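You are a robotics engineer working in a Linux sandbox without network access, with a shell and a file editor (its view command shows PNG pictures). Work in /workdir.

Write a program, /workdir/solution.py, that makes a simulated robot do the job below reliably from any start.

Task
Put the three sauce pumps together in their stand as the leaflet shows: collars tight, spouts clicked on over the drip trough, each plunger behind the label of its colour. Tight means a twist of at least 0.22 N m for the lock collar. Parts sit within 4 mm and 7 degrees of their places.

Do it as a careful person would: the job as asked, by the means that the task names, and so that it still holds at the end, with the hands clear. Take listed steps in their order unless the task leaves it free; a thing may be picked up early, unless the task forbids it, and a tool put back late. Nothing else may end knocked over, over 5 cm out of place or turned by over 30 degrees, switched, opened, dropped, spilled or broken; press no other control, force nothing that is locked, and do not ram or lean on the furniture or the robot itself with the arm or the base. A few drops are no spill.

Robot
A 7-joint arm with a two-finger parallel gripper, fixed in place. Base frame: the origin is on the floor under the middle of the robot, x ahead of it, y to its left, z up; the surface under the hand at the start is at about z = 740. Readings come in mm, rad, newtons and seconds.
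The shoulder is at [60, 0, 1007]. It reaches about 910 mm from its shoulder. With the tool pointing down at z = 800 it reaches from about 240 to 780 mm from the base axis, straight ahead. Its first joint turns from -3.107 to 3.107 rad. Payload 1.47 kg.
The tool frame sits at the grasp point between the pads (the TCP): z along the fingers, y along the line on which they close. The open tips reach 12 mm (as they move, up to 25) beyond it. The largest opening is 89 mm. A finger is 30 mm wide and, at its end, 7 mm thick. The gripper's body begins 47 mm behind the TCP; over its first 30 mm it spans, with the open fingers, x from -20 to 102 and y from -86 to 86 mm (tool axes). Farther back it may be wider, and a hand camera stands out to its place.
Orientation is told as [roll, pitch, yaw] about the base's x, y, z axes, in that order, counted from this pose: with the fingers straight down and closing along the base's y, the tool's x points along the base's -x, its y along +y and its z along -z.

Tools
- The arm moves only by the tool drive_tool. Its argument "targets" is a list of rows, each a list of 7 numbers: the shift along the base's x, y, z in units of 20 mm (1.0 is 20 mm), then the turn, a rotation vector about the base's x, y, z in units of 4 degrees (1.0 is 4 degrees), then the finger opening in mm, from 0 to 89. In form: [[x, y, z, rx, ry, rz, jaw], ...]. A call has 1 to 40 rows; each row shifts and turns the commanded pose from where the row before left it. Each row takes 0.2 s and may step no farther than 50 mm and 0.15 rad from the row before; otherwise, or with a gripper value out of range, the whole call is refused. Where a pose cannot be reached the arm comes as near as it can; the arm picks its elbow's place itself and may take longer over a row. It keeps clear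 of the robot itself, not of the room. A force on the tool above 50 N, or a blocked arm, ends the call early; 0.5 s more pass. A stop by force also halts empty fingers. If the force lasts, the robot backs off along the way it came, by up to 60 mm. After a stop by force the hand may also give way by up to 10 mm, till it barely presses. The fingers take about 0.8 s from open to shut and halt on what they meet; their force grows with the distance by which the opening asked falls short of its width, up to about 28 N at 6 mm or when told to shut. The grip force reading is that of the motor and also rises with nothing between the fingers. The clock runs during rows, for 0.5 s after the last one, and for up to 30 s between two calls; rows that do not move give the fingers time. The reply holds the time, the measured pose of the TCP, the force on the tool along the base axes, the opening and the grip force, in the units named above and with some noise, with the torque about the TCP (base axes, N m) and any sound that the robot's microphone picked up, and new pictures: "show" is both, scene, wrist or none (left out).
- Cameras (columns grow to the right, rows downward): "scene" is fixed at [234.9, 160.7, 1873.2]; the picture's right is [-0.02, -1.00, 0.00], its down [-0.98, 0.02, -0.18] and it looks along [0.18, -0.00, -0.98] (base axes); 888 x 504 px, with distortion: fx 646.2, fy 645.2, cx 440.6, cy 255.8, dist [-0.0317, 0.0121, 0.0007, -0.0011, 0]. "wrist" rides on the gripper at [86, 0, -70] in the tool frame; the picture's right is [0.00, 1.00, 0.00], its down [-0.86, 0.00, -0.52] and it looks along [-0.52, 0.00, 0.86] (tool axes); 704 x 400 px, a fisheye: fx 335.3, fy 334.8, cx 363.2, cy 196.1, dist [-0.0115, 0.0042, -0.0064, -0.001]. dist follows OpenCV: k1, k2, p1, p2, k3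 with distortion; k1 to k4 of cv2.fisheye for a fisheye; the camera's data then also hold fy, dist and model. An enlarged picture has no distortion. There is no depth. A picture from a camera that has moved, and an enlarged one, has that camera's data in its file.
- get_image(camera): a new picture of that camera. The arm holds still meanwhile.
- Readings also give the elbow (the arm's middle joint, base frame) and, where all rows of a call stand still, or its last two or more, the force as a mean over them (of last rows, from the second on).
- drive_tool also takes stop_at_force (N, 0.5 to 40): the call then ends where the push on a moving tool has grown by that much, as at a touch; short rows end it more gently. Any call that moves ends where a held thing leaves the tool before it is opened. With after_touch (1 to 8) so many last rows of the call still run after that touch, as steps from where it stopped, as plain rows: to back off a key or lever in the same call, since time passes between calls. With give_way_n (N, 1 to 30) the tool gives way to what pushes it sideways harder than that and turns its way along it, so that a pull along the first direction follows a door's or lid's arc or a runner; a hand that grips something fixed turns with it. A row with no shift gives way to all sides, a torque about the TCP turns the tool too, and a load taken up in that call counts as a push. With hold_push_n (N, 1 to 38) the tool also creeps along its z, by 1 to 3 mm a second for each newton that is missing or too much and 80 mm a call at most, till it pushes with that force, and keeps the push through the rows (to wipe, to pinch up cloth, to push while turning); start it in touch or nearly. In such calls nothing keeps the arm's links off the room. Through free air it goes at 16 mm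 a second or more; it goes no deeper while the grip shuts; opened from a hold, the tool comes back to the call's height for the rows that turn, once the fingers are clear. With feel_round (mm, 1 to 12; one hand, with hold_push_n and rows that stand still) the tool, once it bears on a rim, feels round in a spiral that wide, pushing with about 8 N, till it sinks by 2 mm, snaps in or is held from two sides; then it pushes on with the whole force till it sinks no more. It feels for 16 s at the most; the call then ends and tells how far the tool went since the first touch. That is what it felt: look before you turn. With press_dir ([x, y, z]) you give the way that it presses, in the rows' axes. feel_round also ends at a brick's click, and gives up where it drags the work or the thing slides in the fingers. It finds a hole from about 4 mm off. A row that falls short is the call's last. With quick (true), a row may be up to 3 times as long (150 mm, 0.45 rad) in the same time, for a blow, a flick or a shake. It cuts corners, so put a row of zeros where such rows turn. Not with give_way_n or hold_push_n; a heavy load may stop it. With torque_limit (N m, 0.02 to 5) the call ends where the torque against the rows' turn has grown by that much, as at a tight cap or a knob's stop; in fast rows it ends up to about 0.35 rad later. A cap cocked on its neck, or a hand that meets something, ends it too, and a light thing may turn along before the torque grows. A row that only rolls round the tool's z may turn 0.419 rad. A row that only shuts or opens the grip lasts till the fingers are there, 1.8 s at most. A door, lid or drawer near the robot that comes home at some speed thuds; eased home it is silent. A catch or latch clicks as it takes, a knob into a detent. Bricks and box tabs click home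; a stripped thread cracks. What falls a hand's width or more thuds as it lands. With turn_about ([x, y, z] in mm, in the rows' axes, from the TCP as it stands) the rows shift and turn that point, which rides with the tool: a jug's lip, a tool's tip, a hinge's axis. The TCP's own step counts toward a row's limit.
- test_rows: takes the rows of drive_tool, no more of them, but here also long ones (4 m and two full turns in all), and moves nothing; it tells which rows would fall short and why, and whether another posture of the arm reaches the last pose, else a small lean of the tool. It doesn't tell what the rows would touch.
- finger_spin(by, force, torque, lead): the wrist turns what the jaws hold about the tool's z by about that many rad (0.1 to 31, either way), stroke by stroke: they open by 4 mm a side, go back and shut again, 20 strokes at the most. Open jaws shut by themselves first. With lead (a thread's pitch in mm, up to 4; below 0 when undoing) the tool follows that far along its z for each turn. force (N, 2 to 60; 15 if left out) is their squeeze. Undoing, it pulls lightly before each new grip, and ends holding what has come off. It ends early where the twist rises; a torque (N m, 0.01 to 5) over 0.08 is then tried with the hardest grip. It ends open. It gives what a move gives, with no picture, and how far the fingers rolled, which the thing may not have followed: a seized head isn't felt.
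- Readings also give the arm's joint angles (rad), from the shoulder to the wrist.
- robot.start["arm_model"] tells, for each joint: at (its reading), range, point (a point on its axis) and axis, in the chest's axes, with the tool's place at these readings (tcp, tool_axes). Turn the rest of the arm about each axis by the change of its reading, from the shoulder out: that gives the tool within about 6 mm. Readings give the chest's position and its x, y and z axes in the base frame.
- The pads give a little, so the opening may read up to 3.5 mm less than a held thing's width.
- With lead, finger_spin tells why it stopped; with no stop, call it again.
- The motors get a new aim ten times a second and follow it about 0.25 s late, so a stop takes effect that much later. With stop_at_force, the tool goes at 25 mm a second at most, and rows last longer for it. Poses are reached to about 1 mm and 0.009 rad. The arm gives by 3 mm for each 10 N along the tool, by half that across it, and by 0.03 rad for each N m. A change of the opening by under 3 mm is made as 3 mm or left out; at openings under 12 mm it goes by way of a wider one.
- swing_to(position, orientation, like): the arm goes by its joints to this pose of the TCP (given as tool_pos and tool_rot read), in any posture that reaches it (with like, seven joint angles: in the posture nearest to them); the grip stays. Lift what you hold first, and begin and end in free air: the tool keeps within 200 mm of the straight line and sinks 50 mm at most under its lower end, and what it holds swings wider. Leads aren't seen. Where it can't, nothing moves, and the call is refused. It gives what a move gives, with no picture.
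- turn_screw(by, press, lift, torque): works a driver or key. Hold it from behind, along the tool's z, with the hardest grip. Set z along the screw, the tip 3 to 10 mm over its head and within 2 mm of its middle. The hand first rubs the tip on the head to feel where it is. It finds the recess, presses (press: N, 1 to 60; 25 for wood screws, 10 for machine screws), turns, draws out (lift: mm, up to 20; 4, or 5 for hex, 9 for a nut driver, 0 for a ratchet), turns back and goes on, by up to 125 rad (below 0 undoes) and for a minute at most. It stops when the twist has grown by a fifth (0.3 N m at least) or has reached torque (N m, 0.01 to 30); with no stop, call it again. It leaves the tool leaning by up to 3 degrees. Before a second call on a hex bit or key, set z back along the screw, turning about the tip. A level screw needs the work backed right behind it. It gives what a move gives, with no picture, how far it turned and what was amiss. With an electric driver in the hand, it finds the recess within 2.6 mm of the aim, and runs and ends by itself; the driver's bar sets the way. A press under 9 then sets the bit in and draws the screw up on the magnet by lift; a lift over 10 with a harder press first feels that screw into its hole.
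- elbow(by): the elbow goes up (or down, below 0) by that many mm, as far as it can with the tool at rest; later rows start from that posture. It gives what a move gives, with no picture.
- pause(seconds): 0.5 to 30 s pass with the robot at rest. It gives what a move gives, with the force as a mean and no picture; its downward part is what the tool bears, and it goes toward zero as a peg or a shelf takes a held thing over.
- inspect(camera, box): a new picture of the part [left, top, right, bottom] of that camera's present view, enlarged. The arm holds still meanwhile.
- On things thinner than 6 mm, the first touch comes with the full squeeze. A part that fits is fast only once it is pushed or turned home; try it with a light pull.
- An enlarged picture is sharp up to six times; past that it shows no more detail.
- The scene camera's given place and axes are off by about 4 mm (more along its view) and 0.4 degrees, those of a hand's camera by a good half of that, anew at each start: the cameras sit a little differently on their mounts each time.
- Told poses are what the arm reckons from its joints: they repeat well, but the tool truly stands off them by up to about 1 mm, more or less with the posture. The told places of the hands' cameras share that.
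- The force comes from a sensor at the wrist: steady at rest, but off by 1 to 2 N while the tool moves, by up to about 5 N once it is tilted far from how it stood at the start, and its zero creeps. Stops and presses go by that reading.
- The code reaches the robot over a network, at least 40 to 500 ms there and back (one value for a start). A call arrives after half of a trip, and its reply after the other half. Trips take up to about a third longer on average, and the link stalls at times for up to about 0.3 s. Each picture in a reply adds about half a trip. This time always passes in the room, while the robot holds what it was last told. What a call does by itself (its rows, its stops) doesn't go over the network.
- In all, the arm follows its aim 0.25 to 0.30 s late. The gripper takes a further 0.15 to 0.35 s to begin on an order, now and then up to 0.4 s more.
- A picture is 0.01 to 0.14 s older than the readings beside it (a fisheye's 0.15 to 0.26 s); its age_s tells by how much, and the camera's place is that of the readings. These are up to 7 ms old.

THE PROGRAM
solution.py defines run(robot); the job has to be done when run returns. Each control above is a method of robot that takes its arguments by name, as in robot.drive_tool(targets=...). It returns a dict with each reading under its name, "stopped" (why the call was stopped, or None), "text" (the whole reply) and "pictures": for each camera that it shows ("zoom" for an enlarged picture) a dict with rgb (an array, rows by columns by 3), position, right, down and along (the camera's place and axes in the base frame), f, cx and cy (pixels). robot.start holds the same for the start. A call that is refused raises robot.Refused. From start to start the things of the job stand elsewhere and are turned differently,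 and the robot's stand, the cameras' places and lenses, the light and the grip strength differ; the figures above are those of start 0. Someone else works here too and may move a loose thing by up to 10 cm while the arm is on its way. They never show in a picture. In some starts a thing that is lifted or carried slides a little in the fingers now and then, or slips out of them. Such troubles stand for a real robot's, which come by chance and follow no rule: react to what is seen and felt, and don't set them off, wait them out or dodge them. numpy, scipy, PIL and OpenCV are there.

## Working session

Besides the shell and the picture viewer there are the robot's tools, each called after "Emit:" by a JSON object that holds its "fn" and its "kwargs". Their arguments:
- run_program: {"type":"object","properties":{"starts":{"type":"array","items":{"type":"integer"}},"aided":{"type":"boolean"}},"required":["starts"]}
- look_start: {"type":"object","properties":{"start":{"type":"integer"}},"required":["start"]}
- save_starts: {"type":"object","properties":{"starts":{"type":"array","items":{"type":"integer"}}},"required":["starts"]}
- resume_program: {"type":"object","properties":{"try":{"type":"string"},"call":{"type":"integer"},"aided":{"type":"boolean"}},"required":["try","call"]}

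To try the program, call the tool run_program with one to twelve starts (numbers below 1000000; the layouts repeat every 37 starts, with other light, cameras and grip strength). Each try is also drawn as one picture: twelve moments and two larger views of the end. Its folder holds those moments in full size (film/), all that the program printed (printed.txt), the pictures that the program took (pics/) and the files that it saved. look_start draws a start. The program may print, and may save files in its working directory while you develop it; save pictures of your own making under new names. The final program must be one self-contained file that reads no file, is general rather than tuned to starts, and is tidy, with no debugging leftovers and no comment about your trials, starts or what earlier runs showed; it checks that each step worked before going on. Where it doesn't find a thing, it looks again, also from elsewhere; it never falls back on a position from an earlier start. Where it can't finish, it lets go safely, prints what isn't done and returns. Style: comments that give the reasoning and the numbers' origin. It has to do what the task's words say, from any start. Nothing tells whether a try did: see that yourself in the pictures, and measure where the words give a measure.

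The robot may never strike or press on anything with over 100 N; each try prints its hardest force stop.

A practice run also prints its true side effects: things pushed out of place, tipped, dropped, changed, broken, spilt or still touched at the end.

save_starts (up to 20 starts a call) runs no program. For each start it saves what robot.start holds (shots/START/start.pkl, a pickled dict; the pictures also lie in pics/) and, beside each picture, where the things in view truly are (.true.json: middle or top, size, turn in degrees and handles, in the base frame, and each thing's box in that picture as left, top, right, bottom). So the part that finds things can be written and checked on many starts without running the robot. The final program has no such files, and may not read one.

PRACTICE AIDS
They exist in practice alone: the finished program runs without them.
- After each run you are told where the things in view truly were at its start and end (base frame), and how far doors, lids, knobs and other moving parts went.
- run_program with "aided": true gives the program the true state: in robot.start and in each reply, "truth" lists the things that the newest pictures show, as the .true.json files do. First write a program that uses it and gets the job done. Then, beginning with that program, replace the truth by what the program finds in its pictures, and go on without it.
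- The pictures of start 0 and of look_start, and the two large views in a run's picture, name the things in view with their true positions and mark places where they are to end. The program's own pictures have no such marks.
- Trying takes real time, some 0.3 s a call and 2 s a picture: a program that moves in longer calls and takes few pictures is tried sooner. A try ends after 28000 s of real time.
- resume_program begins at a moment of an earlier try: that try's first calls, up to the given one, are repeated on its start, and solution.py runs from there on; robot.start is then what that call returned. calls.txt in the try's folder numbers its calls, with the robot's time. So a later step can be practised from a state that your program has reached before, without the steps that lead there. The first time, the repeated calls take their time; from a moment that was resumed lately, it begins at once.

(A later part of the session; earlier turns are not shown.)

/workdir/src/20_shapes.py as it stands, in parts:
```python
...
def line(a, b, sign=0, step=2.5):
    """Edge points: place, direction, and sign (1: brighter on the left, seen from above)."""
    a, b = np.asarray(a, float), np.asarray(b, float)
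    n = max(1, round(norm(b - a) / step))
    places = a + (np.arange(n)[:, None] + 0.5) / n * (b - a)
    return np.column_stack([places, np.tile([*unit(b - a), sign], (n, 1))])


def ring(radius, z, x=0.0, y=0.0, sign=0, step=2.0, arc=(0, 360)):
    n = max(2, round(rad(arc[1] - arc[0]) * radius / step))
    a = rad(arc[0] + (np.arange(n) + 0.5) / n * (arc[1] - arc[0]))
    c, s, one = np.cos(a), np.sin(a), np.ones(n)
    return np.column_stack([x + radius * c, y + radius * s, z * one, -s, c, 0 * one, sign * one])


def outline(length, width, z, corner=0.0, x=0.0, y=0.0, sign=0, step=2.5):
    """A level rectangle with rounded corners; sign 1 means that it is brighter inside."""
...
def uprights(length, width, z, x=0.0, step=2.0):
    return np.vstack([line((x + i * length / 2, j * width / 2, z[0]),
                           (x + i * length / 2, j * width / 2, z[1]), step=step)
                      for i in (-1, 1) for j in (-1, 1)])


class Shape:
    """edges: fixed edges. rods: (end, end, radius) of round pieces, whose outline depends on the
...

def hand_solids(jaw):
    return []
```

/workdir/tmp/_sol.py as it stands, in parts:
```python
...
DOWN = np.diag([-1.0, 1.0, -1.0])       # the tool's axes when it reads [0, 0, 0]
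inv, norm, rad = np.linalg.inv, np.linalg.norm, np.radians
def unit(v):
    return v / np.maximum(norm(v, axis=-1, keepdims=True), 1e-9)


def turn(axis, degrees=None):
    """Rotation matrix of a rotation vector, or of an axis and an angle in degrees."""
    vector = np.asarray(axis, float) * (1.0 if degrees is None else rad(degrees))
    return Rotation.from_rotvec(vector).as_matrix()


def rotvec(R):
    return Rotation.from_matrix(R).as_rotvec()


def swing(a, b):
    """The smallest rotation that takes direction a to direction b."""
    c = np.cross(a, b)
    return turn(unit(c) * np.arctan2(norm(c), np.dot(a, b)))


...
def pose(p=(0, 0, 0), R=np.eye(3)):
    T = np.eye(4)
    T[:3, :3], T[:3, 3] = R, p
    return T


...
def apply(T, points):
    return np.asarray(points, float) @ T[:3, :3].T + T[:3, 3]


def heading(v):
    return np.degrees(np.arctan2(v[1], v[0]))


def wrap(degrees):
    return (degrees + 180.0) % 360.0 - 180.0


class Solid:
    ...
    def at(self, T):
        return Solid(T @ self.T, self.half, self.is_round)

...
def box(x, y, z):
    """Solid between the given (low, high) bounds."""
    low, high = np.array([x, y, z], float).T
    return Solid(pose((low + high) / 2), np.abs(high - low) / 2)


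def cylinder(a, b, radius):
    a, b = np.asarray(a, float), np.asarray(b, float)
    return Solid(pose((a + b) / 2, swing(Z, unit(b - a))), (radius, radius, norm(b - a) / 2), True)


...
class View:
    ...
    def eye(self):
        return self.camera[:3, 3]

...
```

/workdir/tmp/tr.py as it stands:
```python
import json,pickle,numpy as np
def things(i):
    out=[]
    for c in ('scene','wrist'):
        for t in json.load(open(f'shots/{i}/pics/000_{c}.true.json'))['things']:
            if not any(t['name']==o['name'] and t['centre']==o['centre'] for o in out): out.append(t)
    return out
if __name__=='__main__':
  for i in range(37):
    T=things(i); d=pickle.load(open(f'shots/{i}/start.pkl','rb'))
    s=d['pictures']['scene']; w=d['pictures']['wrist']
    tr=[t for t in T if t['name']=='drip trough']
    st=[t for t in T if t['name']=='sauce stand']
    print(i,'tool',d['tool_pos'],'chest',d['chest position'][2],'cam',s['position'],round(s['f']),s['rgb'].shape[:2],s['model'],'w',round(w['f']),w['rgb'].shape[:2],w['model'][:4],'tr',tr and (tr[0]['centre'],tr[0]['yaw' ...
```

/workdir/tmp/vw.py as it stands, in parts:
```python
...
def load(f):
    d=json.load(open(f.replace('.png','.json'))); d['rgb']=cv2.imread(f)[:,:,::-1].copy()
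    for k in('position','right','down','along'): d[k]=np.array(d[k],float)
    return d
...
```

View /workdir/tmp/m1.png

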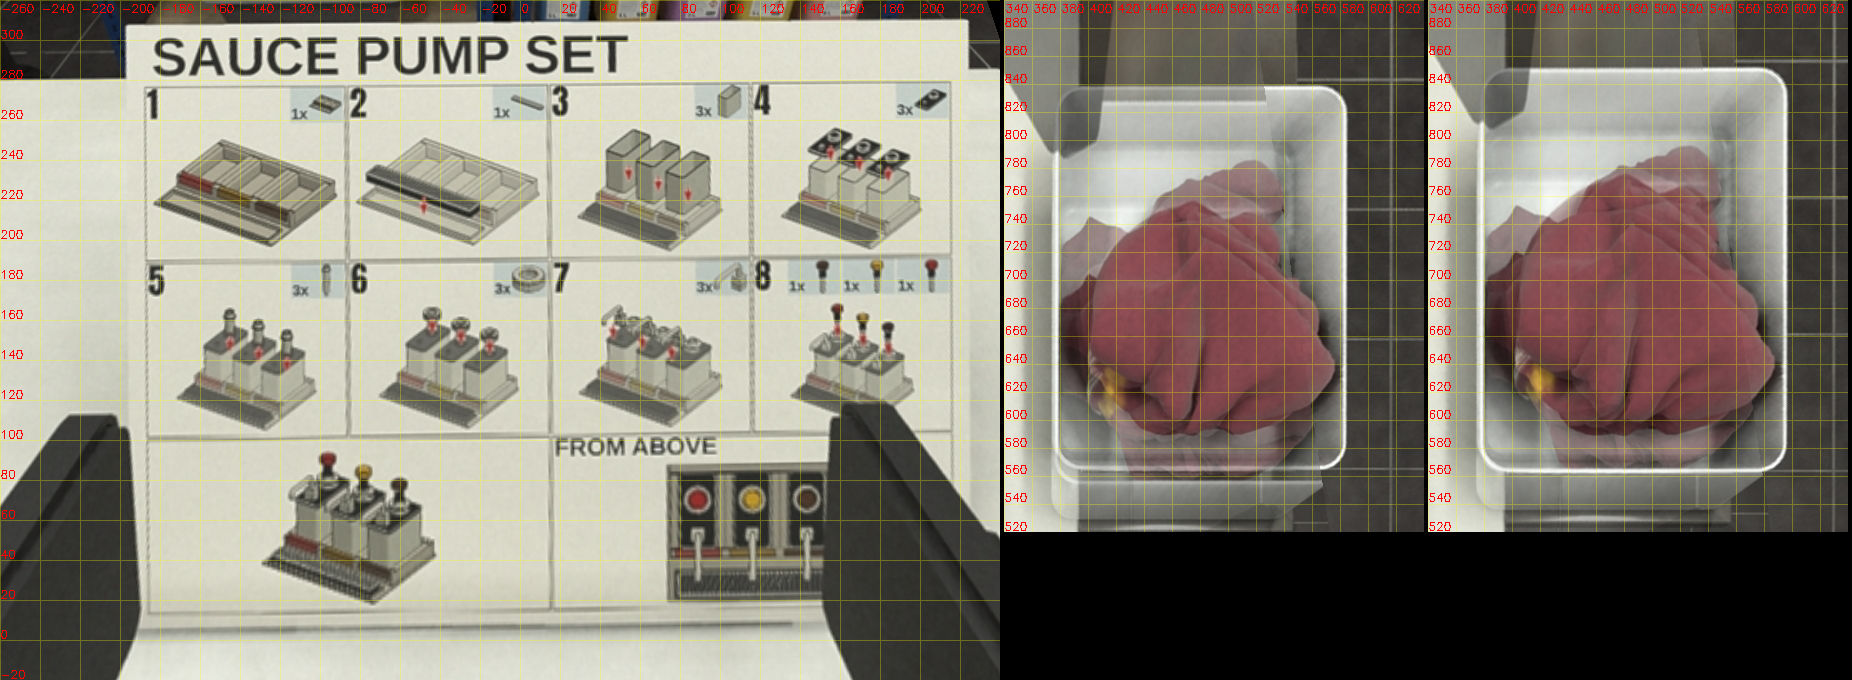

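```bash
cd /workdir; python3 - <<'E'
s=open('src/20_shapes.py').read()
s=s[:s.index('def hand_solids')]
s+='''PITCH = 90.0                            # between the stand's three bays
BAYS = (PITCH, 0.0, -PITCH)
STAND = Shape(
    "stand",
    [box((-113, 113), (-140, 140), (0, 10)), box((-41.5, 111.5), (-134.5, 134.5), (0, 38))],
    [outline(11, 76, 38, x=-35.5, y=y) for y in BAYS]                       # the labels
    + [outline(153, 269, 38, x=35)] + [outline(129.4, 64.4, 38, x=35, y=y) for y in BAYS])
TROUGH = Shape(
    "drip trough",
    [box((-20, 20), (-125, 125), (0, 20))],
    [outline(40, 250, 20, 5), outline(40, 250, 0, 5)])
JAR = Shape(
    "jar",
    [box((-60, 60), (-28, 28), (0, 110))],
    [outline(120, 56, 110, 7, sign=1), outline(115, 51, 110, 4.5, sign=-1), outline(120, 56, 0, 7)])
NECK, PORT = 18.0, -40.0                # where they are along the lid
LID = Shape(
    "lid",
    [box((-62, 62), (-30, 30), (8, 16)), box((-57, 57), (-25, 25), (0, 8)),
     cylinder((NECK, 0, 16), (NECK, 0, 27), 16), box((PORT - 5, PORT + 5), (-5, 5), (16, 25))],
    [outline(122.4, 58.4, 16, 7.2, sign=1), ring(15.7, 27, NECK, sign=1),
     ring(13.7, 27, NECK, sign=-1), outline(7, 7, 25, x=PORT, sign=1, step=1.2)])
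BARREL = Shape(
    "barrel",
    [cylinder((0, 0, 14), (0, 0, 129), 12), cylinder((0, 0, 113), (0, 0, 116), 16),
     cylinder((0, 0, 0), (0, 0, 14), 6)],
    [ring(12, 129, step=1.5), ring(7.2, 129, sign=-1, step=1.2), ring(16, 116)],
    [((0, 0, 16), (0, 0, 112), 12), ((0, 0, 117), (0, 0, 128), 12)])
COLLAR = Shape(
    "collar",
    [cylinder((0, 0, 0), (0, 0, 16), 22.5)],
    [ring(22.3, 16), ring(13.2, 16, step=1.0)])
SPOUT = Shape(
    "spout",
    [box((-10, 10), (-10, 10), (0, 28)), cylinder((0, 0, 28), (0, 0, 52), 5),
     cylinder((-2, 0, 54), (-72, 0, 54), 5), cylinder((-74, 0, 38), (-74, 0, 52), 5)],
    [outline(20, 20, 28, step=1.3), outline(20, 20, 0), uprights(20, 20, (1, 27))],
    [((0, 0, 30), (0, 0, 42), 5), ((-12, 0, 54), (-62, 0, 54), 5), ((-74, 0, 38), (-74, 0, 43), 5)])
PLUNGER = Shape(
    "plunger",
    [cylinder((0, 0, 80), (0, 0, 90), 16.8), cylinder((0, 0, 50), (0, 0, 80), 9.7),
     cylinder((0, 0, 0), (0, 0, 50), 6.5)],
    [ring(16.8, 90, step=1.5), ring(16.8, 80, step=1.5)],
    [((0, 0, 2), (0, 0, 48), 6.5), ((0, 0, 80), (0, 0, 90), 16.8)])

# Things that are only in the way: the mat with the holders, the leaflet and the laundry basket.
HOLDERS = [(x, y, r, top) for x, r, top in ((122, 15.7, 59), (68, 10.8, 43)) for y in (97, 35, -27)]
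TRAY = Shape(
    "tray",
    [box((-145, 145), (-125, 125), (0, 8))]
    + [cylinder((x, y, 8), (x, y, top), r) for x, y, r, top in HOLDERS],
    [outline(290, 250, 8, sign=-1)] + [ring(r, top, x, y) for x, y, r, top in HOLDERS])
LEAN = turn(Y, 30)
LEAFLET = Shape(
    "leaflet",
    [box((0, 4), (-210, 210), (0, 310)).at(pose(R=LEAN)), box((0, 185), (-210, 210), (0, 4)),
     box((90, 170), (-170, 170), (0, 160))],
    [line(LEAN @ (0, -201, z), LEAN @ (0, 201, z), step=5) for z in (16, 102.5, 189.5, 277.5)]
    + [line(LEAN @ (0, y, 102.5 if abs(y) == 100.5 else 16), LEAN @ (0, y, 277.5), step=5)
       for y in (-201, -100.5, 0, 100.5, 201)])
BASKET = Shape(
    "basket",
    [box((-145, 145), (-110, 110), (0, 90))],
    [outline(288, 218, 88, 20, sign=1, step=4), outline(280, 210, 88, 16, sign=-1, step=4)])


# ---------------------------------------------------------------------------------------------
# The hand, in the tool frame.
# ---------------------------------------------------------------------------------------------

OPEN = 89.0
CAMERA = pose((86, 0, -70), np.array([[0, -0.856, -0.517], [1, 0, 0], [0, -0.517, 0.856]]))


def tip(jaw):
    """How far the finger tips reach beyond the TCP. They swing on links of 55 mm, which gives
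    the stated 12 mm when open and 25 mm at the most."""
    return np.sqrt(55.0 ** 2 - (jaw / 2 - 9.0) ** 2) - 30.0


def hand_solids(jaw):
    """What the hand hides from its own camera."""
    end, solids = tip(jaw), [box((-22, 22), (-52, 52), (-150, -45))]
    for side in (-1, 1):
        solids += [box((-15, 15), (side * jaw / 2, side * (jaw / 2 + 7)), (end - 40, end)),
                   box((-10, 10), (side * jaw / 2, side * (jaw / 2 + 14)), (end - 40, end - 14)),
                   box((-16, 16), (side * (jaw / 2 - 8), side * (jaw / 2 + 34)), (end - 80, end - 40))]
    return solids


def hand_balls(jaw):
    """The hand and wrist as balls (x, y, z, radius); the first FINGER_BALLS are the fingers."""
    end, half = tip(jaw), jaw / 2
    fingers = [(x, half + 3.5, end - z, 3.5) for x in (-11.5, -4, 4, 11.5)
               for z in (3.5, 11, 19, 27, 35)]
    fingers += [(x, half + 9.5, end - z, 4) for x in (-6, 6) for z in (19, 27, 35)]
    links = [(x, half + y, end - z, 8) for x in (-8, 8)
             for y, z in ((10, 47), (18, 57), (26, 67), (33, 80), (0, 56))]
    body = [(0, y, -67, 20) for y in (-33, -16, 0, 16, 33)]
    body += [(0, y, z, r) for y in (-22, 22) for z, r in ((-90, 30), (-115, 36))]
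    body += [(0, 0, z, 48) for z in (-150, -185, -220, -255)]
    body += [(86, 0, -70, 23), (68, 0, -92, 10), (54, 0, -106, 10)]
    both = np.array([1, -1, 1, 1])
    return np.vstack([fingers, fingers * both, links, links * both, body])


FINGER_BALLS = 52

'''
open('src/20_shapes.py','w').write(s)
E
cat > src/50_arm.py <<'E'

# ---------------------------------------------------------------------------------------------
# The arm: reach, and moves.
# ---------------------------------------------------------------------------------------------

class Trouble(Exception):
    """A step did not go as it should; the message says how."""


def rodrigues(vectors):
    return Rotation.from_rotvec(vectors).as_matrix()


class Chain:
    """The arm's joints as robot.start describes them, for many poses at a time."""

    def __init__(self, start):
        model = start["arm_model"]
        chest = pose(start["chest position"], np.array(start["chest axes"]).T)
        self.at, self.range = np.array(model["at"]), np.array(model["range"])
        self.points = apply(chest, model["point"])
        self.axes = unit(np.array(model["axis"]) @ chest[:3, :3].T)
        axes = Rotation.from_matrix(np.array(model["tool_axes"]).T).as_matrix()
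        self.tool = chest @ pose(model["tcp"], axes)
        self.shoulder = self.points[1]

    def forward(self, q):
        """Tool poses, and each joint's point and axis."""
        T = np.tile(np.eye(4), (len(q), 1, 1))
        points, axes = np.zeros((2, len(q), 7, 3))
        for j, (point, axis) in enumerate(zip(self.points, self.axes)):
            points[:, j], axes[:, j] = T[:, :3, :3] @ point + T[:, :3, 3], T[:, :3, :3] @ axis
            step = np.tile(np.eye(4), (len(q), 1, 1))
            step[:, :3, :3] = rodrigues((q[:, j:j + 1] - self.at[j]) * axis)
            step[:, :3, 3] = point - step[:, :3, :3] @ point
            T = T @ step
        return T @ self.tool, points, axes

    def split(self, T):
        """A tool pose as the arm feels it: bearing from the shoulder, tilt, and twist.

        At twist 0 the camera points away from the robot and the last joint is in the middle of its
        range; it cannot pass the camera by the robot's side, at 180 degrees."""
        bearing = heading(T[:3, 3] - self.shoulder)
        R = turn(Z, -bearing) @ T[:3, :3]
        tilt = swing(-Z, R[:, 2])
        return bearing, rotvec(tilt), heading(tilt.T @ R[:, 0])

    def join(self, p, tilt, twist):
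        bearing = heading(p - self.shoulder)
        return pose(p, turn(Z, bearing) @ turn(tilt) @ turn(Z, twist + 180) @ DOWN)

    def solve(self, poses):
        """Joint angles with the elbow up, whether they will do, and the joints' points."""
        poses = np.array(poses)
        q = np.tile([0, 0.2, 0, 1.9, 0, 1.0, 0], (len(poses), 1))
        for row, T in zip(q, poses):
            bearing, _, twist = self.split(T)
            row[0], row[6] = rad(bearing), -rad(twist)
        free = [0, 1, 3, 4, 5, 6]
        for _ in range(24):
            T, points, axes = self.forward(q)
            turned = Rotation.from_matrix(poses[:, :3, :3] @ T[:, :3, :3].transpose(0, 2, 1))
            error = np.hstack([poses[:, :3, 3] - T[:, :3, 3], 200 * turned.as_rotvec()])
            J = np.concatenate([np.cross(axes, T[:, None, :3, 3] - points), 200 * axes], 2)[:, free]
            step = np.linalg.solve(J @ J.transpose(0, 2, 1) + 30 * np.eye(6), J @ error[..., None])
            q[:, free] += step[..., 0] / np.maximum(1, np.abs(step).max(1) / 0.4)
        # The margins leave room for corrections; the elbow is straight at about 0.4 rad, and the
        # arm swings its elbow aside when that joint nears its fold.
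        fine = (norm(error, axis=1) < 1.5) & (q[:, 3] > 0.65) & (q[:, 3] < 2.85)
        fine &= ((q > self.range[:, 0] + 0.2) & (q < self.range[:, 1] - 0.2)).all(1)
        return q, fine, points


class Arm:
    """Moves the tool and keeps the latest readings."""

    def __init__(self, robot):
        self.robot, self.chain, self.jaw = robot, Chain(robot.start), OPEN
        self.read(robot.start)

    def read(self, reply):
        self.T = pose(reply["tool_pos"], Rotation.from_euler("xyz", reply["tool_rot"]).as_matrix() @ DOWN)
        self.width, self.force = reply["grip_width"], np.array(reply["force"])
        self.joints, self.elbow = np.array(reply["joint angles"]), np.array(reply["elbow"])
        self.stopped, self.text = reply["stopped"], reply["text"]
        return reply

    @property
    def p(self):
        return self.T[:3, 3]

    def rows(self, poses, stride):
        """Rows through the poses: at most `stride` mm and, within the tool's limit, 7 degrees each."""
        rows, last = [], self.T
        for T in poses:
            shift, spin = T[:3, 3] - last[:3, 3], rotvec(T[:3, :3] @ last[:3, :3].T)
            n = int(max(1, np.ceil(norm(shift) / stride), np.ceil(norm(spin) / rad(7))))
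            rows += [[*(shift / n / 20), *(np.degrees(spin) / n / 4), self.jaw]] * n
            last = T
        return [[float(value) for value in row] for row in rows]

    def drive(self, poses, stride=40.0, rest=0, **options):
        """Go through the poses and rest for so many rows; False if the call was stopped."""
        rows = self.rows(poses, stride) + [[0.0] * 6 + [float(self.jaw)]] * rest
        for first in range(0, len(rows), 40):
            self.read(self.robot.drive_tool(targets=rows[first:first + 40], **options))
            if self.stopped:
                return False
        return True

    def settle(self, T):
        """Poses are reached to about 1 mm; correct what is left by the reading."""
        for _ in range(3):
            if norm(T[:3, 3] - self.p) < 0.25 and norm(rotvec(T[:3, :3] @ self.T[:3, :3].T)) < 0.004:
                break
            self.drive([T], rest=1)

    def grip(self, jaw):
        self.jaw = float(np.clip(jaw, 0, OPEN))
        self.drive([], rest=3)

    def raise_elbow(self):
        """The arm lets its elbow drift aside, which uses up the last joint's range."""
        _, fine, points = self.chain.solve([self.T])
        if fine[0] and norm(points[0, 3] - self.elbow) > 90:
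            self.read(self.robot.elbow(by=200))

E
cat > tmp/reach.py <<'E'
from lib import *
from tr import things
import time
d=pickle.load(open('shots/9/start.pkl','rb')); ch=Chain(d)
T=pose([524.5, -25.5, 977.7],turn(Z,180)@DOWN); print(ch.solve([T])[:2],ch.split(T))
T=pose([482.0, 47.6, 977.6],turn(Z,-120)@DOWN); print(ch.solve([T])[:2],ch.split(T))
print(ch.forward(np.array([[1.129, -0.815, -1.426, 2.215, -1.349, 0.93, 1.068]]))[0][0,:3,3])
for z in (775,880,950,1050):
  for tl in (0,15,30,45,60):
    rs=np.arange(150,950,10); t=time.time()
    q,ok,_=ch.solve([ch.join(np.array([60+r,0,z]),-Y*rad(tl),0) for r in rs])
    print(z,tl,rs[ok].min(),rs[ok].max(),end=' | ')
  print(time.time()-t)
out=[]
for i in range(37):
    for t in things(i):
        r=np.hypot(t['centre'][0]-60,t['centre'][1])
        if r>690 and 'barrel' not in t['name'] or r>790 or r<330: out.append(f"{i}:{t['name'].split()[1]} r{r:.0f} {wrap(t['yaw']+90-heading(np.array(t['centre'])-[60,0,0])):.0f}")
print('; '.join(out))
E
python3 tmp/reach.py
```

```text
(array([[-0.05, -0.02,  0.  ,  2.03,  0.  ,  1.13, -0.05]]), array([ True])) (np.float64(-3.138628795247443), array([0., 0., 0.]), np.float64(3.138628795247436))
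(array([[ 0.11, -0.15,  0.  ,  2.18,  0.  ,  1.12, -0.93]]), array([ True])) (np.float64(6.43725052994276), array([0., 0., 0.]), np.float64(53.56274947005726))
[ 523.48 -272.16  952.72]
775 0 310 710 | 775 15 370 780 | 775 30 410 830 | 775 45 430 860 | 775 60 430 870 | 0.023697853088378906
880 0 270 700 | 880 15 350 770 | 880 30 410 830 | 880 45 460 870 | 880 60 470 890 | 0.023728132247924805
950 0 200 690 | 950 15 300 760 | 950 30 390 820 | 950 45 450 860 | 950 60 480 890 | 0.02359747886657715
1050 0 150 650 | 1050 15 150 720 | 1050 30 250 790 | 1050 45 390 850 | 1050 60 460 880 | 0.023569822311401367
0:jar r779 47; 0:collar r318 15; 1:jar r714 133; 2:jar r812 -43; 2:jar r800 137; 2:jar r704 -32; 2:lid r708 -51; 3:jar r707 -43; 4:jar r756 114; 4:jar r695 -28; 5:jar r754 -22; 8:jar r713 -34; 8:jar r701 136; 10:jar r741 169; 11:jar r803 163; 12:jar r723 -52; 12:collar r270 18; 13:collar r315 35; 15:jar r795 -56; 16:jar r814 -27; 17:collar r315 35; 18:jar r723 -45; 18:jar r701 -29; 18:collar r318 15; 19:jar r694 133; 19:barrel r804 22; 21:jar r804 -142; 21:jar r693 -34; 22:jar r755 91; 23:jar r797 159; 23:jar r701 -31; 24:jar r729 -26; 24:barrel r795 53; 25:jar r727 -43; 25:jar r691 145; 25:collar r318 15; 26:jar r720 -47; 26:collar r318 15; 27:jar r707 -35; 28:jar r740 -34; 28:jar r695 -28; 28:barrel r831 -74; 29:jar r792 151; 29:jar r719 -32; 30:jar r727 -45; 30:jar r691 -37; 31:collar r289 27; 32:jar r817 155; 32:jar r725 -32; 33:jar r743 -36; 34:jar r740 -51; 35:collar r315 35
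```

```bash
cd /workdir && ls && ls src tmp dev runs && cat src/10_geometry.py src/20_shapes.py
```

```text
dev
pics
runs
shots
solution.py
src
start0
tmp
dev:
base0.py
t.py

runs:
002_start1
004_start24
005_start0
006_start0
007_start0
008_start0
009_start9

src:
10_geometry.py
20_shapes.py
30_vision.py
50_arm.py

tmp:
_sol.py
ba.py
cal.py
fix0.npy
fix9.npy
fix9b.npy
lib.py
m1.png
m2.png
mont.py
reach.py
tr.py
tr2.py
vw.py
import itertools

import cv2
import numpy as np
from scipy.spatial.transform import Rotation

# ---------------------------------------------------------------------------------------------
# Geometry. Lengths are in mm, and a pose is a 4 x 4 matrix in the base frame unless said so.
# ---------------------------------------------------------------------------------------------

X, Y, Z = np.eye(3)
DOWN = np.diag([-1.0, 1.0, -1.0])       # the tool's axes when it reads [0, 0, 0]
inv, norm, rad = np.linalg.inv, np.linalg.norm, np.radians


def unit(v):
    return v / np.maximum(norm(v, axis=-1, keepdims=True), 1e-9)


def turn(axis, degrees=None):
    """Rotation matrix of a rotation vector, or of an axis and an angle in degrees."""
    vector = np.asarray(axis, float) * (1.0 if degrees is None else rad(degrees))
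    return Rotation.from_rotvec(vector).as_matrix()


def rotvec(R):
    return Rotation.from_matrix(R).as_rotvec()


def swing(a, b):
    """The smallest rotation that takes direction a to direction b."""
    c = np.cross(a, b)
    return turn(unit(c) * np.arctan2(norm(c), np.dot(a, b)))


def angle(a, b):
    return np.degrees(np.arctan2(norm(np.cross(a, b)), np.dot(a, b)))


def pose(p=(0, 0, 0), R=np.eye(3)):
    T = np.eye(4)
    T[:3, :3], T[:3, 3] = R, p
    return T


def nudge(v):
    """Pose of a small shift v[:3] and turn v[3:]."""
    return pose(v[:3], turn(v[3:]))


def shifted(T, d):
    return pose(T[:3, 3] + d, T[:3, :3])


def apply(T, points):
    return np.asarray(points, float) @ T[:3, :3].T + T[:3, 3]


def heading(v):
    return np.degrees(np.arctan2(v[1], v[0]))


def wrap(degrees):
    return (degrees + 180.0) % 360.0 - 180.0


class Solid:
    """A box, or a cylinder about its own z, for clearances and for what hides what."""

    def __init__(self, T, half, is_round=False):
        self.T, self.half, self.is_round = T, np.asarray(half, float), is_round

    def at(self, T):
        return Solid(T @ self.T, self.half, self.is_round)

    def local(self, points):
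        return (points - self.T[:3, 3]) @ self.T[:3, :3]

    def distance(self, points):
        p = self.local(points)
        if self.is_round:
            d = np.stack([np.hypot(p[..., 0], p[..., 1]), np.abs(p[..., 2])], -1) - self.half[1:]
        else:
            d = np.abs(p) - self.half
        return norm(np.maximum(d, 0), axis=-1) + np.minimum(d.max(-1), 0)

    def hides(self, points, eye, grow):
        """Which of the points lie behind this solid, grown by that much, as seen from the eye."""
        o = self.local(eye)
        d = self.local(points) - o
        d[np.abs(d) < 1e-9] = 1e-9
        half = np.maximum(self.half + grow, 0.05)
        a, b = (-half - o) / d, (half - o) / d
        first, last = np.minimum(a, b).max(1), np.maximum(a, b).min(1)
        if self.is_round:
            dd, od = (d[:, :2] ** 2).sum(1), d[:, :2] @ o[:2]
            square = od ** 2 - dd * (o[:2] @ o[:2] - half[0] ** 2)
            root = np.sqrt(np.maximum(square, 0))
            first = np.maximum(first, (-od - root) / dd)
            last = np.minimum(last, (-od + root) / dd)
        return (first < last) & (first < 1) & (last > 0)


def box(x, y, z):
    """Solid between the given (low, high) bounds."""
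    low, high = np.array([x, y, z], float).T
    return Solid(pose((low + high) / 2), np.abs(high - low) / 2)


def cylinder(a, b, radius):
    a, b = np.asarray(a, float), np.asarray(b, float)
    return Solid(pose((a + b) / 2, swing(Z, unit(b - a))), (radius, radius, norm(b - a) / 2), True)


def distance(solids, points):
    return np.min([s.distance(points) for s in solids] + [np.full(points.shape[:-1], 1e4)], axis=0)


# ---------------------------------------------------------------------------------------------
# The parts, measured on enlarged pictures. Each has its origin in the middle of its foot, z up
# and x toward the back of the stand, as it will sit there.
# ---------------------------------------------------------------------------------------------

def line(a, b, sign=0, step=2.5):
    """Edge points: place, direction, and sign (1: brighter on the left, seen from above)."""
    a, b = np.asarray(a, float), np.asarray(b, float)
    n = max(1, round(norm(b - a) / step))
    places = a + (np.arange(n)[:, None] + 0.5) / n * (b - a)
    return np.column_stack([places, np.tile([*unit(b - a), sign], (n, 1))])


def ring(radius, z, x=0.0, y=0.0, sign=0, step=2.0, arc=(0, 360)):
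    n = max(2, round(rad(arc[1] - arc[0]) * radius / step))
    a = rad(arc[0] + (np.arange(n) + 0.5) / n * (arc[1] - arc[0]))
    c, s, one = np.cos(a), np.sin(a), np.ones(n)
    return np.column_stack([x + radius * c, y + radius * s, z * one, -s, c, 0 * one, sign * one])


def outline(length, width, z, corner=0.0, x=0.0, y=0.0, sign=0, step=2.5):
    """A level rectangle with rounded corners; sign 1 means that it is brighter inside."""
    edges = []
    for k, (a, b) in enumerate([(length / 2, width / 2), (width / 2, length / 2)] * 2):
        side = line((a, corner - b, z), (a, b - corner, z), sign, step)
        if corner:
            side = np.vstack([side, ring(corner, z, a - corner, b - corner, sign, step, (0, 90))])
        R = turn(Z, 90 * k)
        edges.append(np.column_stack([side[:, :3] @ R.T + [x, y, 0], side[:, 3:6] @ R.T, side[:, 6]]))
    return np.vstack(edges)


def uprights(length, width, z, x=0.0, step=2.0):
    return np.vstack([line((x + i * length / 2, j * width / 2, z[0]),
                           (x + i * length / 2, j * width / 2, z[1]), step=step)
                      for i in (-1, 1) for j in (-1, 1)])


class Shape:
    """edges: fixed edges. rods: (end, end, radius) of round pieces, whose outline depends on the
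    viewpoint. solids: the room that the part takes."""

    def __init__(self, name, solids, edges, rods=()):
        self.name, self.solids, self.edges = name, solids, np.vstack(edges)
        self.rods = np.vstack([np.insert(line(a, b, step=2.0), 7, r, axis=1) for a, b, r in rods]
                              + [np.zeros((0, 8))])

    def edges_from(self, eye):
        axis, along, radius = self.rods[:, :3], self.rods[:, 3:6], self.rods[:, 7:]
        out = eye - axis
        out -= (out * along).sum(1, keepdims=True) * along
        cos = np.minimum(radius / norm(out, axis=1, keepdims=True), 1.0)
        toward, aside = unit(out) * cos, np.cross(along, unit(out)) * np.sqrt(1 - cos ** 2)
        clear = cos[:, 0] < 0.9
        edges = np.vstack([self.edges] + [
            np.column_stack([axis + radius * (toward + k * aside), along, 0 * radius])[clear]
            for k in (-1, 1)])
        return edges[:, :3], edges[:, 3:6], edges[:, 6]


PITCH = 90.0                            # between the stand's three bays
BAYS = (PITCH, 0.0, -PITCH)
STAND = Shape(
    "stand",
    [box((-113, 113), (-140, 140), (0, 10)), box((-41.5, 111.5), (-134.5, 134.5), (0, 38))],
    [outline(11, 76, 38, x=-35.5, y=y) for y in BAYS]                       # the labels
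    + [outline(153, 269, 38, x=35)] + [outline(129.4, 64.4, 38, x=35, y=y) for y in BAYS])
TROUGH = Shape(
    "drip trough",
    [box((-20, 20), (-125, 125), (0, 20))],
    [outline(40, 250, 20, 5), outline(40, 250, 0, 5)])
JAR = Shape(
    "jar",
    [box((-60, 60), (-28, 28), (0, 110))],
    [outline(120, 56, 110, 7, sign=1), outline(115, 51, 110, 4.5, sign=-1), outline(120, 56, 0, 7)])
NECK, PORT = 18.0, -40.0                # where they are along the lid
LID = Shape(
    "lid",
    [box((-62, 62), (-30, 30), (8, 16)), box((-57, 57), (-25, 25), (0, 8)),
     cylinder((NECK, 0, 16), (NECK, 0, 27), 16), box((PORT - 5, PORT + 5), (-5, 5), (16, 25))],
    [outline(122.4, 58.4, 16, 7.2, sign=1), ring(15.7, 27, NECK, sign=1),
     ring(13.7, 27, NECK, sign=-1), outline(7, 7, 25, x=PORT, sign=1, step=1.2)])
BARREL = Shape(
    "barrel",
    [cylinder((0, 0, 14), (0, 0, 129), 12), cylinder((0, 0, 113), (0, 0, 116), 16),
     cylinder((0, 0, 0), (0, 0, 14), 6)],
    [ring(12, 129, step=1.5), ring(7.2, 129, sign=-1, step=1.2), ring(16, 116)],
    [((0, 0, 16), (0, 0, 112), 12), ((0, 0, 117), (0, 0, 128), 12)])
COLLAR = Shape(
    "collar",
    [cylinder((0, 0, 0), (0, 0, 16), 22.5)],
    [ring(22.3, 16), ring(13.2, 16, step=1.0)])
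SPOUT = Shape(
    "spout",
    [box((-10, 10), (-10, 10), (0, 28)), cylinder((0, 0, 28), (0, 0, 52), 5),
     cylinder((-2, 0, 54), (-72, 0, 54), 5), cylinder((-74, 0, 38), (-74, 0, 52), 5)],
    [outline(20, 20, 28, step=1.3), outline(20, 20, 0), uprights(20, 20, (1, 27))],
    [((0, 0, 30), (0, 0, 42), 5), ((-12, 0, 54), (-62, 0, 54), 5), ((-74, 0, 38), (-74, 0, 43), 5)])
PLUNGER = Shape(
    "plunger",
    [cylinder((0, 0, 80), (0, 0, 90), 16.8), cylinder((0, 0, 50), (0, 0, 80), 9.7),
     cylinder((0, 0, 0), (0, 0, 50), 6.5)],
    [ring(16.8, 90, step=1.5), ring(16.8, 80, step=1.5)],
    [((0, 0, 2), (0, 0, 48), 6.5), ((0, 0, 80), (0, 0, 90), 16.8)])

# Things that are only in the way: the mat with the holders, the leaflet and the laundry basket.
HOLDERS = [(x, y, r, top) for x, r, top in ((122, 15.7, 59), (68, 10.8, 43)) for y in (97, 35, -27)]
TRAY = Shape(
    "tray",
    [box((-145, 145), (-125, 125), (0, 8))]
    + [cylinder((x, y, 8), (x, y, top), r) for x, y, r, top in HOLDERS],
    [outline(290, 250, 8, sign=-1)] + [ring(r, top, x, y) for x, y, r, top in HOLDERS])
LEAN = turn(Y, 30)
LEAFLET = Shape(
    "leaflet",
    [box((0, 4), (-210, 210), (0, 310)).at(pose(R=LEAN)), box((0, 185), (-210, 210), (0, 4)),
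     box((90, 170), (-170, 170), (0, 160))],
    [line(LEAN @ (0, -201, z), LEAN @ (0, 201, z), step=5) for z in (16, 102.5, 189.5, 277.5)]
    + [line(LEAN @ (0, y, 102.5 if abs(y) == 100.5 else 16), LEAN @ (0, y, 277.5), step=5)
       for y in (-201, -100.5, 0, 100.5, 201)])
BASKET = Shape(
    "basket",
    [box((-145, 145), (-110, 110), (0, 90))],
    [outline(288, 218, 88, 20, sign=1, step=4), outline(280, 210, 88, 16, sign=-1, step=4)])


# ---------------------------------------------------------------------------------------------
# The hand, in the tool frame.
# ---------------------------------------------------------------------------------------------

OPEN = 89.0
CAMERA = pose((86, 0, -70), np.array([[0, -0.856, -0.517], [1, 0, 0], [0, -0.517, 0.856]]))


def tip(jaw):
    """How far the finger tips reach beyond the TCP. They swing on links of 55 mm, which gives
    the stated 12 mm when open and 25 mm at the most."""
    return np.sqrt(55.0 ** 2 - (jaw / 2 - 9.0) ** 2) - 30.0


def hand_solids(jaw):
    """What the hand hides from its own camera."""
    end, solids = tip(jaw), [box((-22, 22), (-52, 52), (-150, -45))]
    for side in (-1, 1):
        solids += [box((-15, 15), (side * jaw / 2, side * (jaw / 2 + 7)), (end - 40, end)),
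                   box((-10, 10), (side * jaw / 2, side * (jaw / 2 + 14)), (end - 40, end - 14)),
                   box((-16, 16), (side * (jaw / 2 - 8), side * (jaw / 2 + 34)), (end - 80, end - 40))]
    return solids


def hand_balls(jaw):
    """The hand and wrist as balls (x, y, z, radius); the first FINGER_BALLS are the fingers."""
    end, half = tip(jaw), jaw / 2
    fingers = [(x, half + 3.5, end - z, 3.5) for x in (-11.5, -4, 4, 11.5)
               for z in (3.5, 11, 19, 27, 35)]
    fingers += [(x, half + 9.5, end - z, 4) for x in (-6, 6) for z in (19, 27, 35)]
    links = [(x, half + y, end - z, 8) for x in (-8, 8)
             for y, z in ((10, 47), (18, 57), (26, 67), (33, 80), (0, 56))]
    body = [(0, y, -67, 20) for y in (-33, -16, 0, 16, 33)]
    body += [(0, y, z, r) for y in (-22, 22) for z, r in ((-90, 30), (-115, 36))]
    body += [(0, 0, z, 48) for z in (-150, -185, -220, -255)]
    body += [(86, 0, -70, 23), (68, 0, -92, 10), (54, 0, -106, 10)]
    both = np.array([1, -1, 1, 1])
    return np.vstack([fingers, fingers * both, links, links * both, body])


FINGER_BALLS = 52
```

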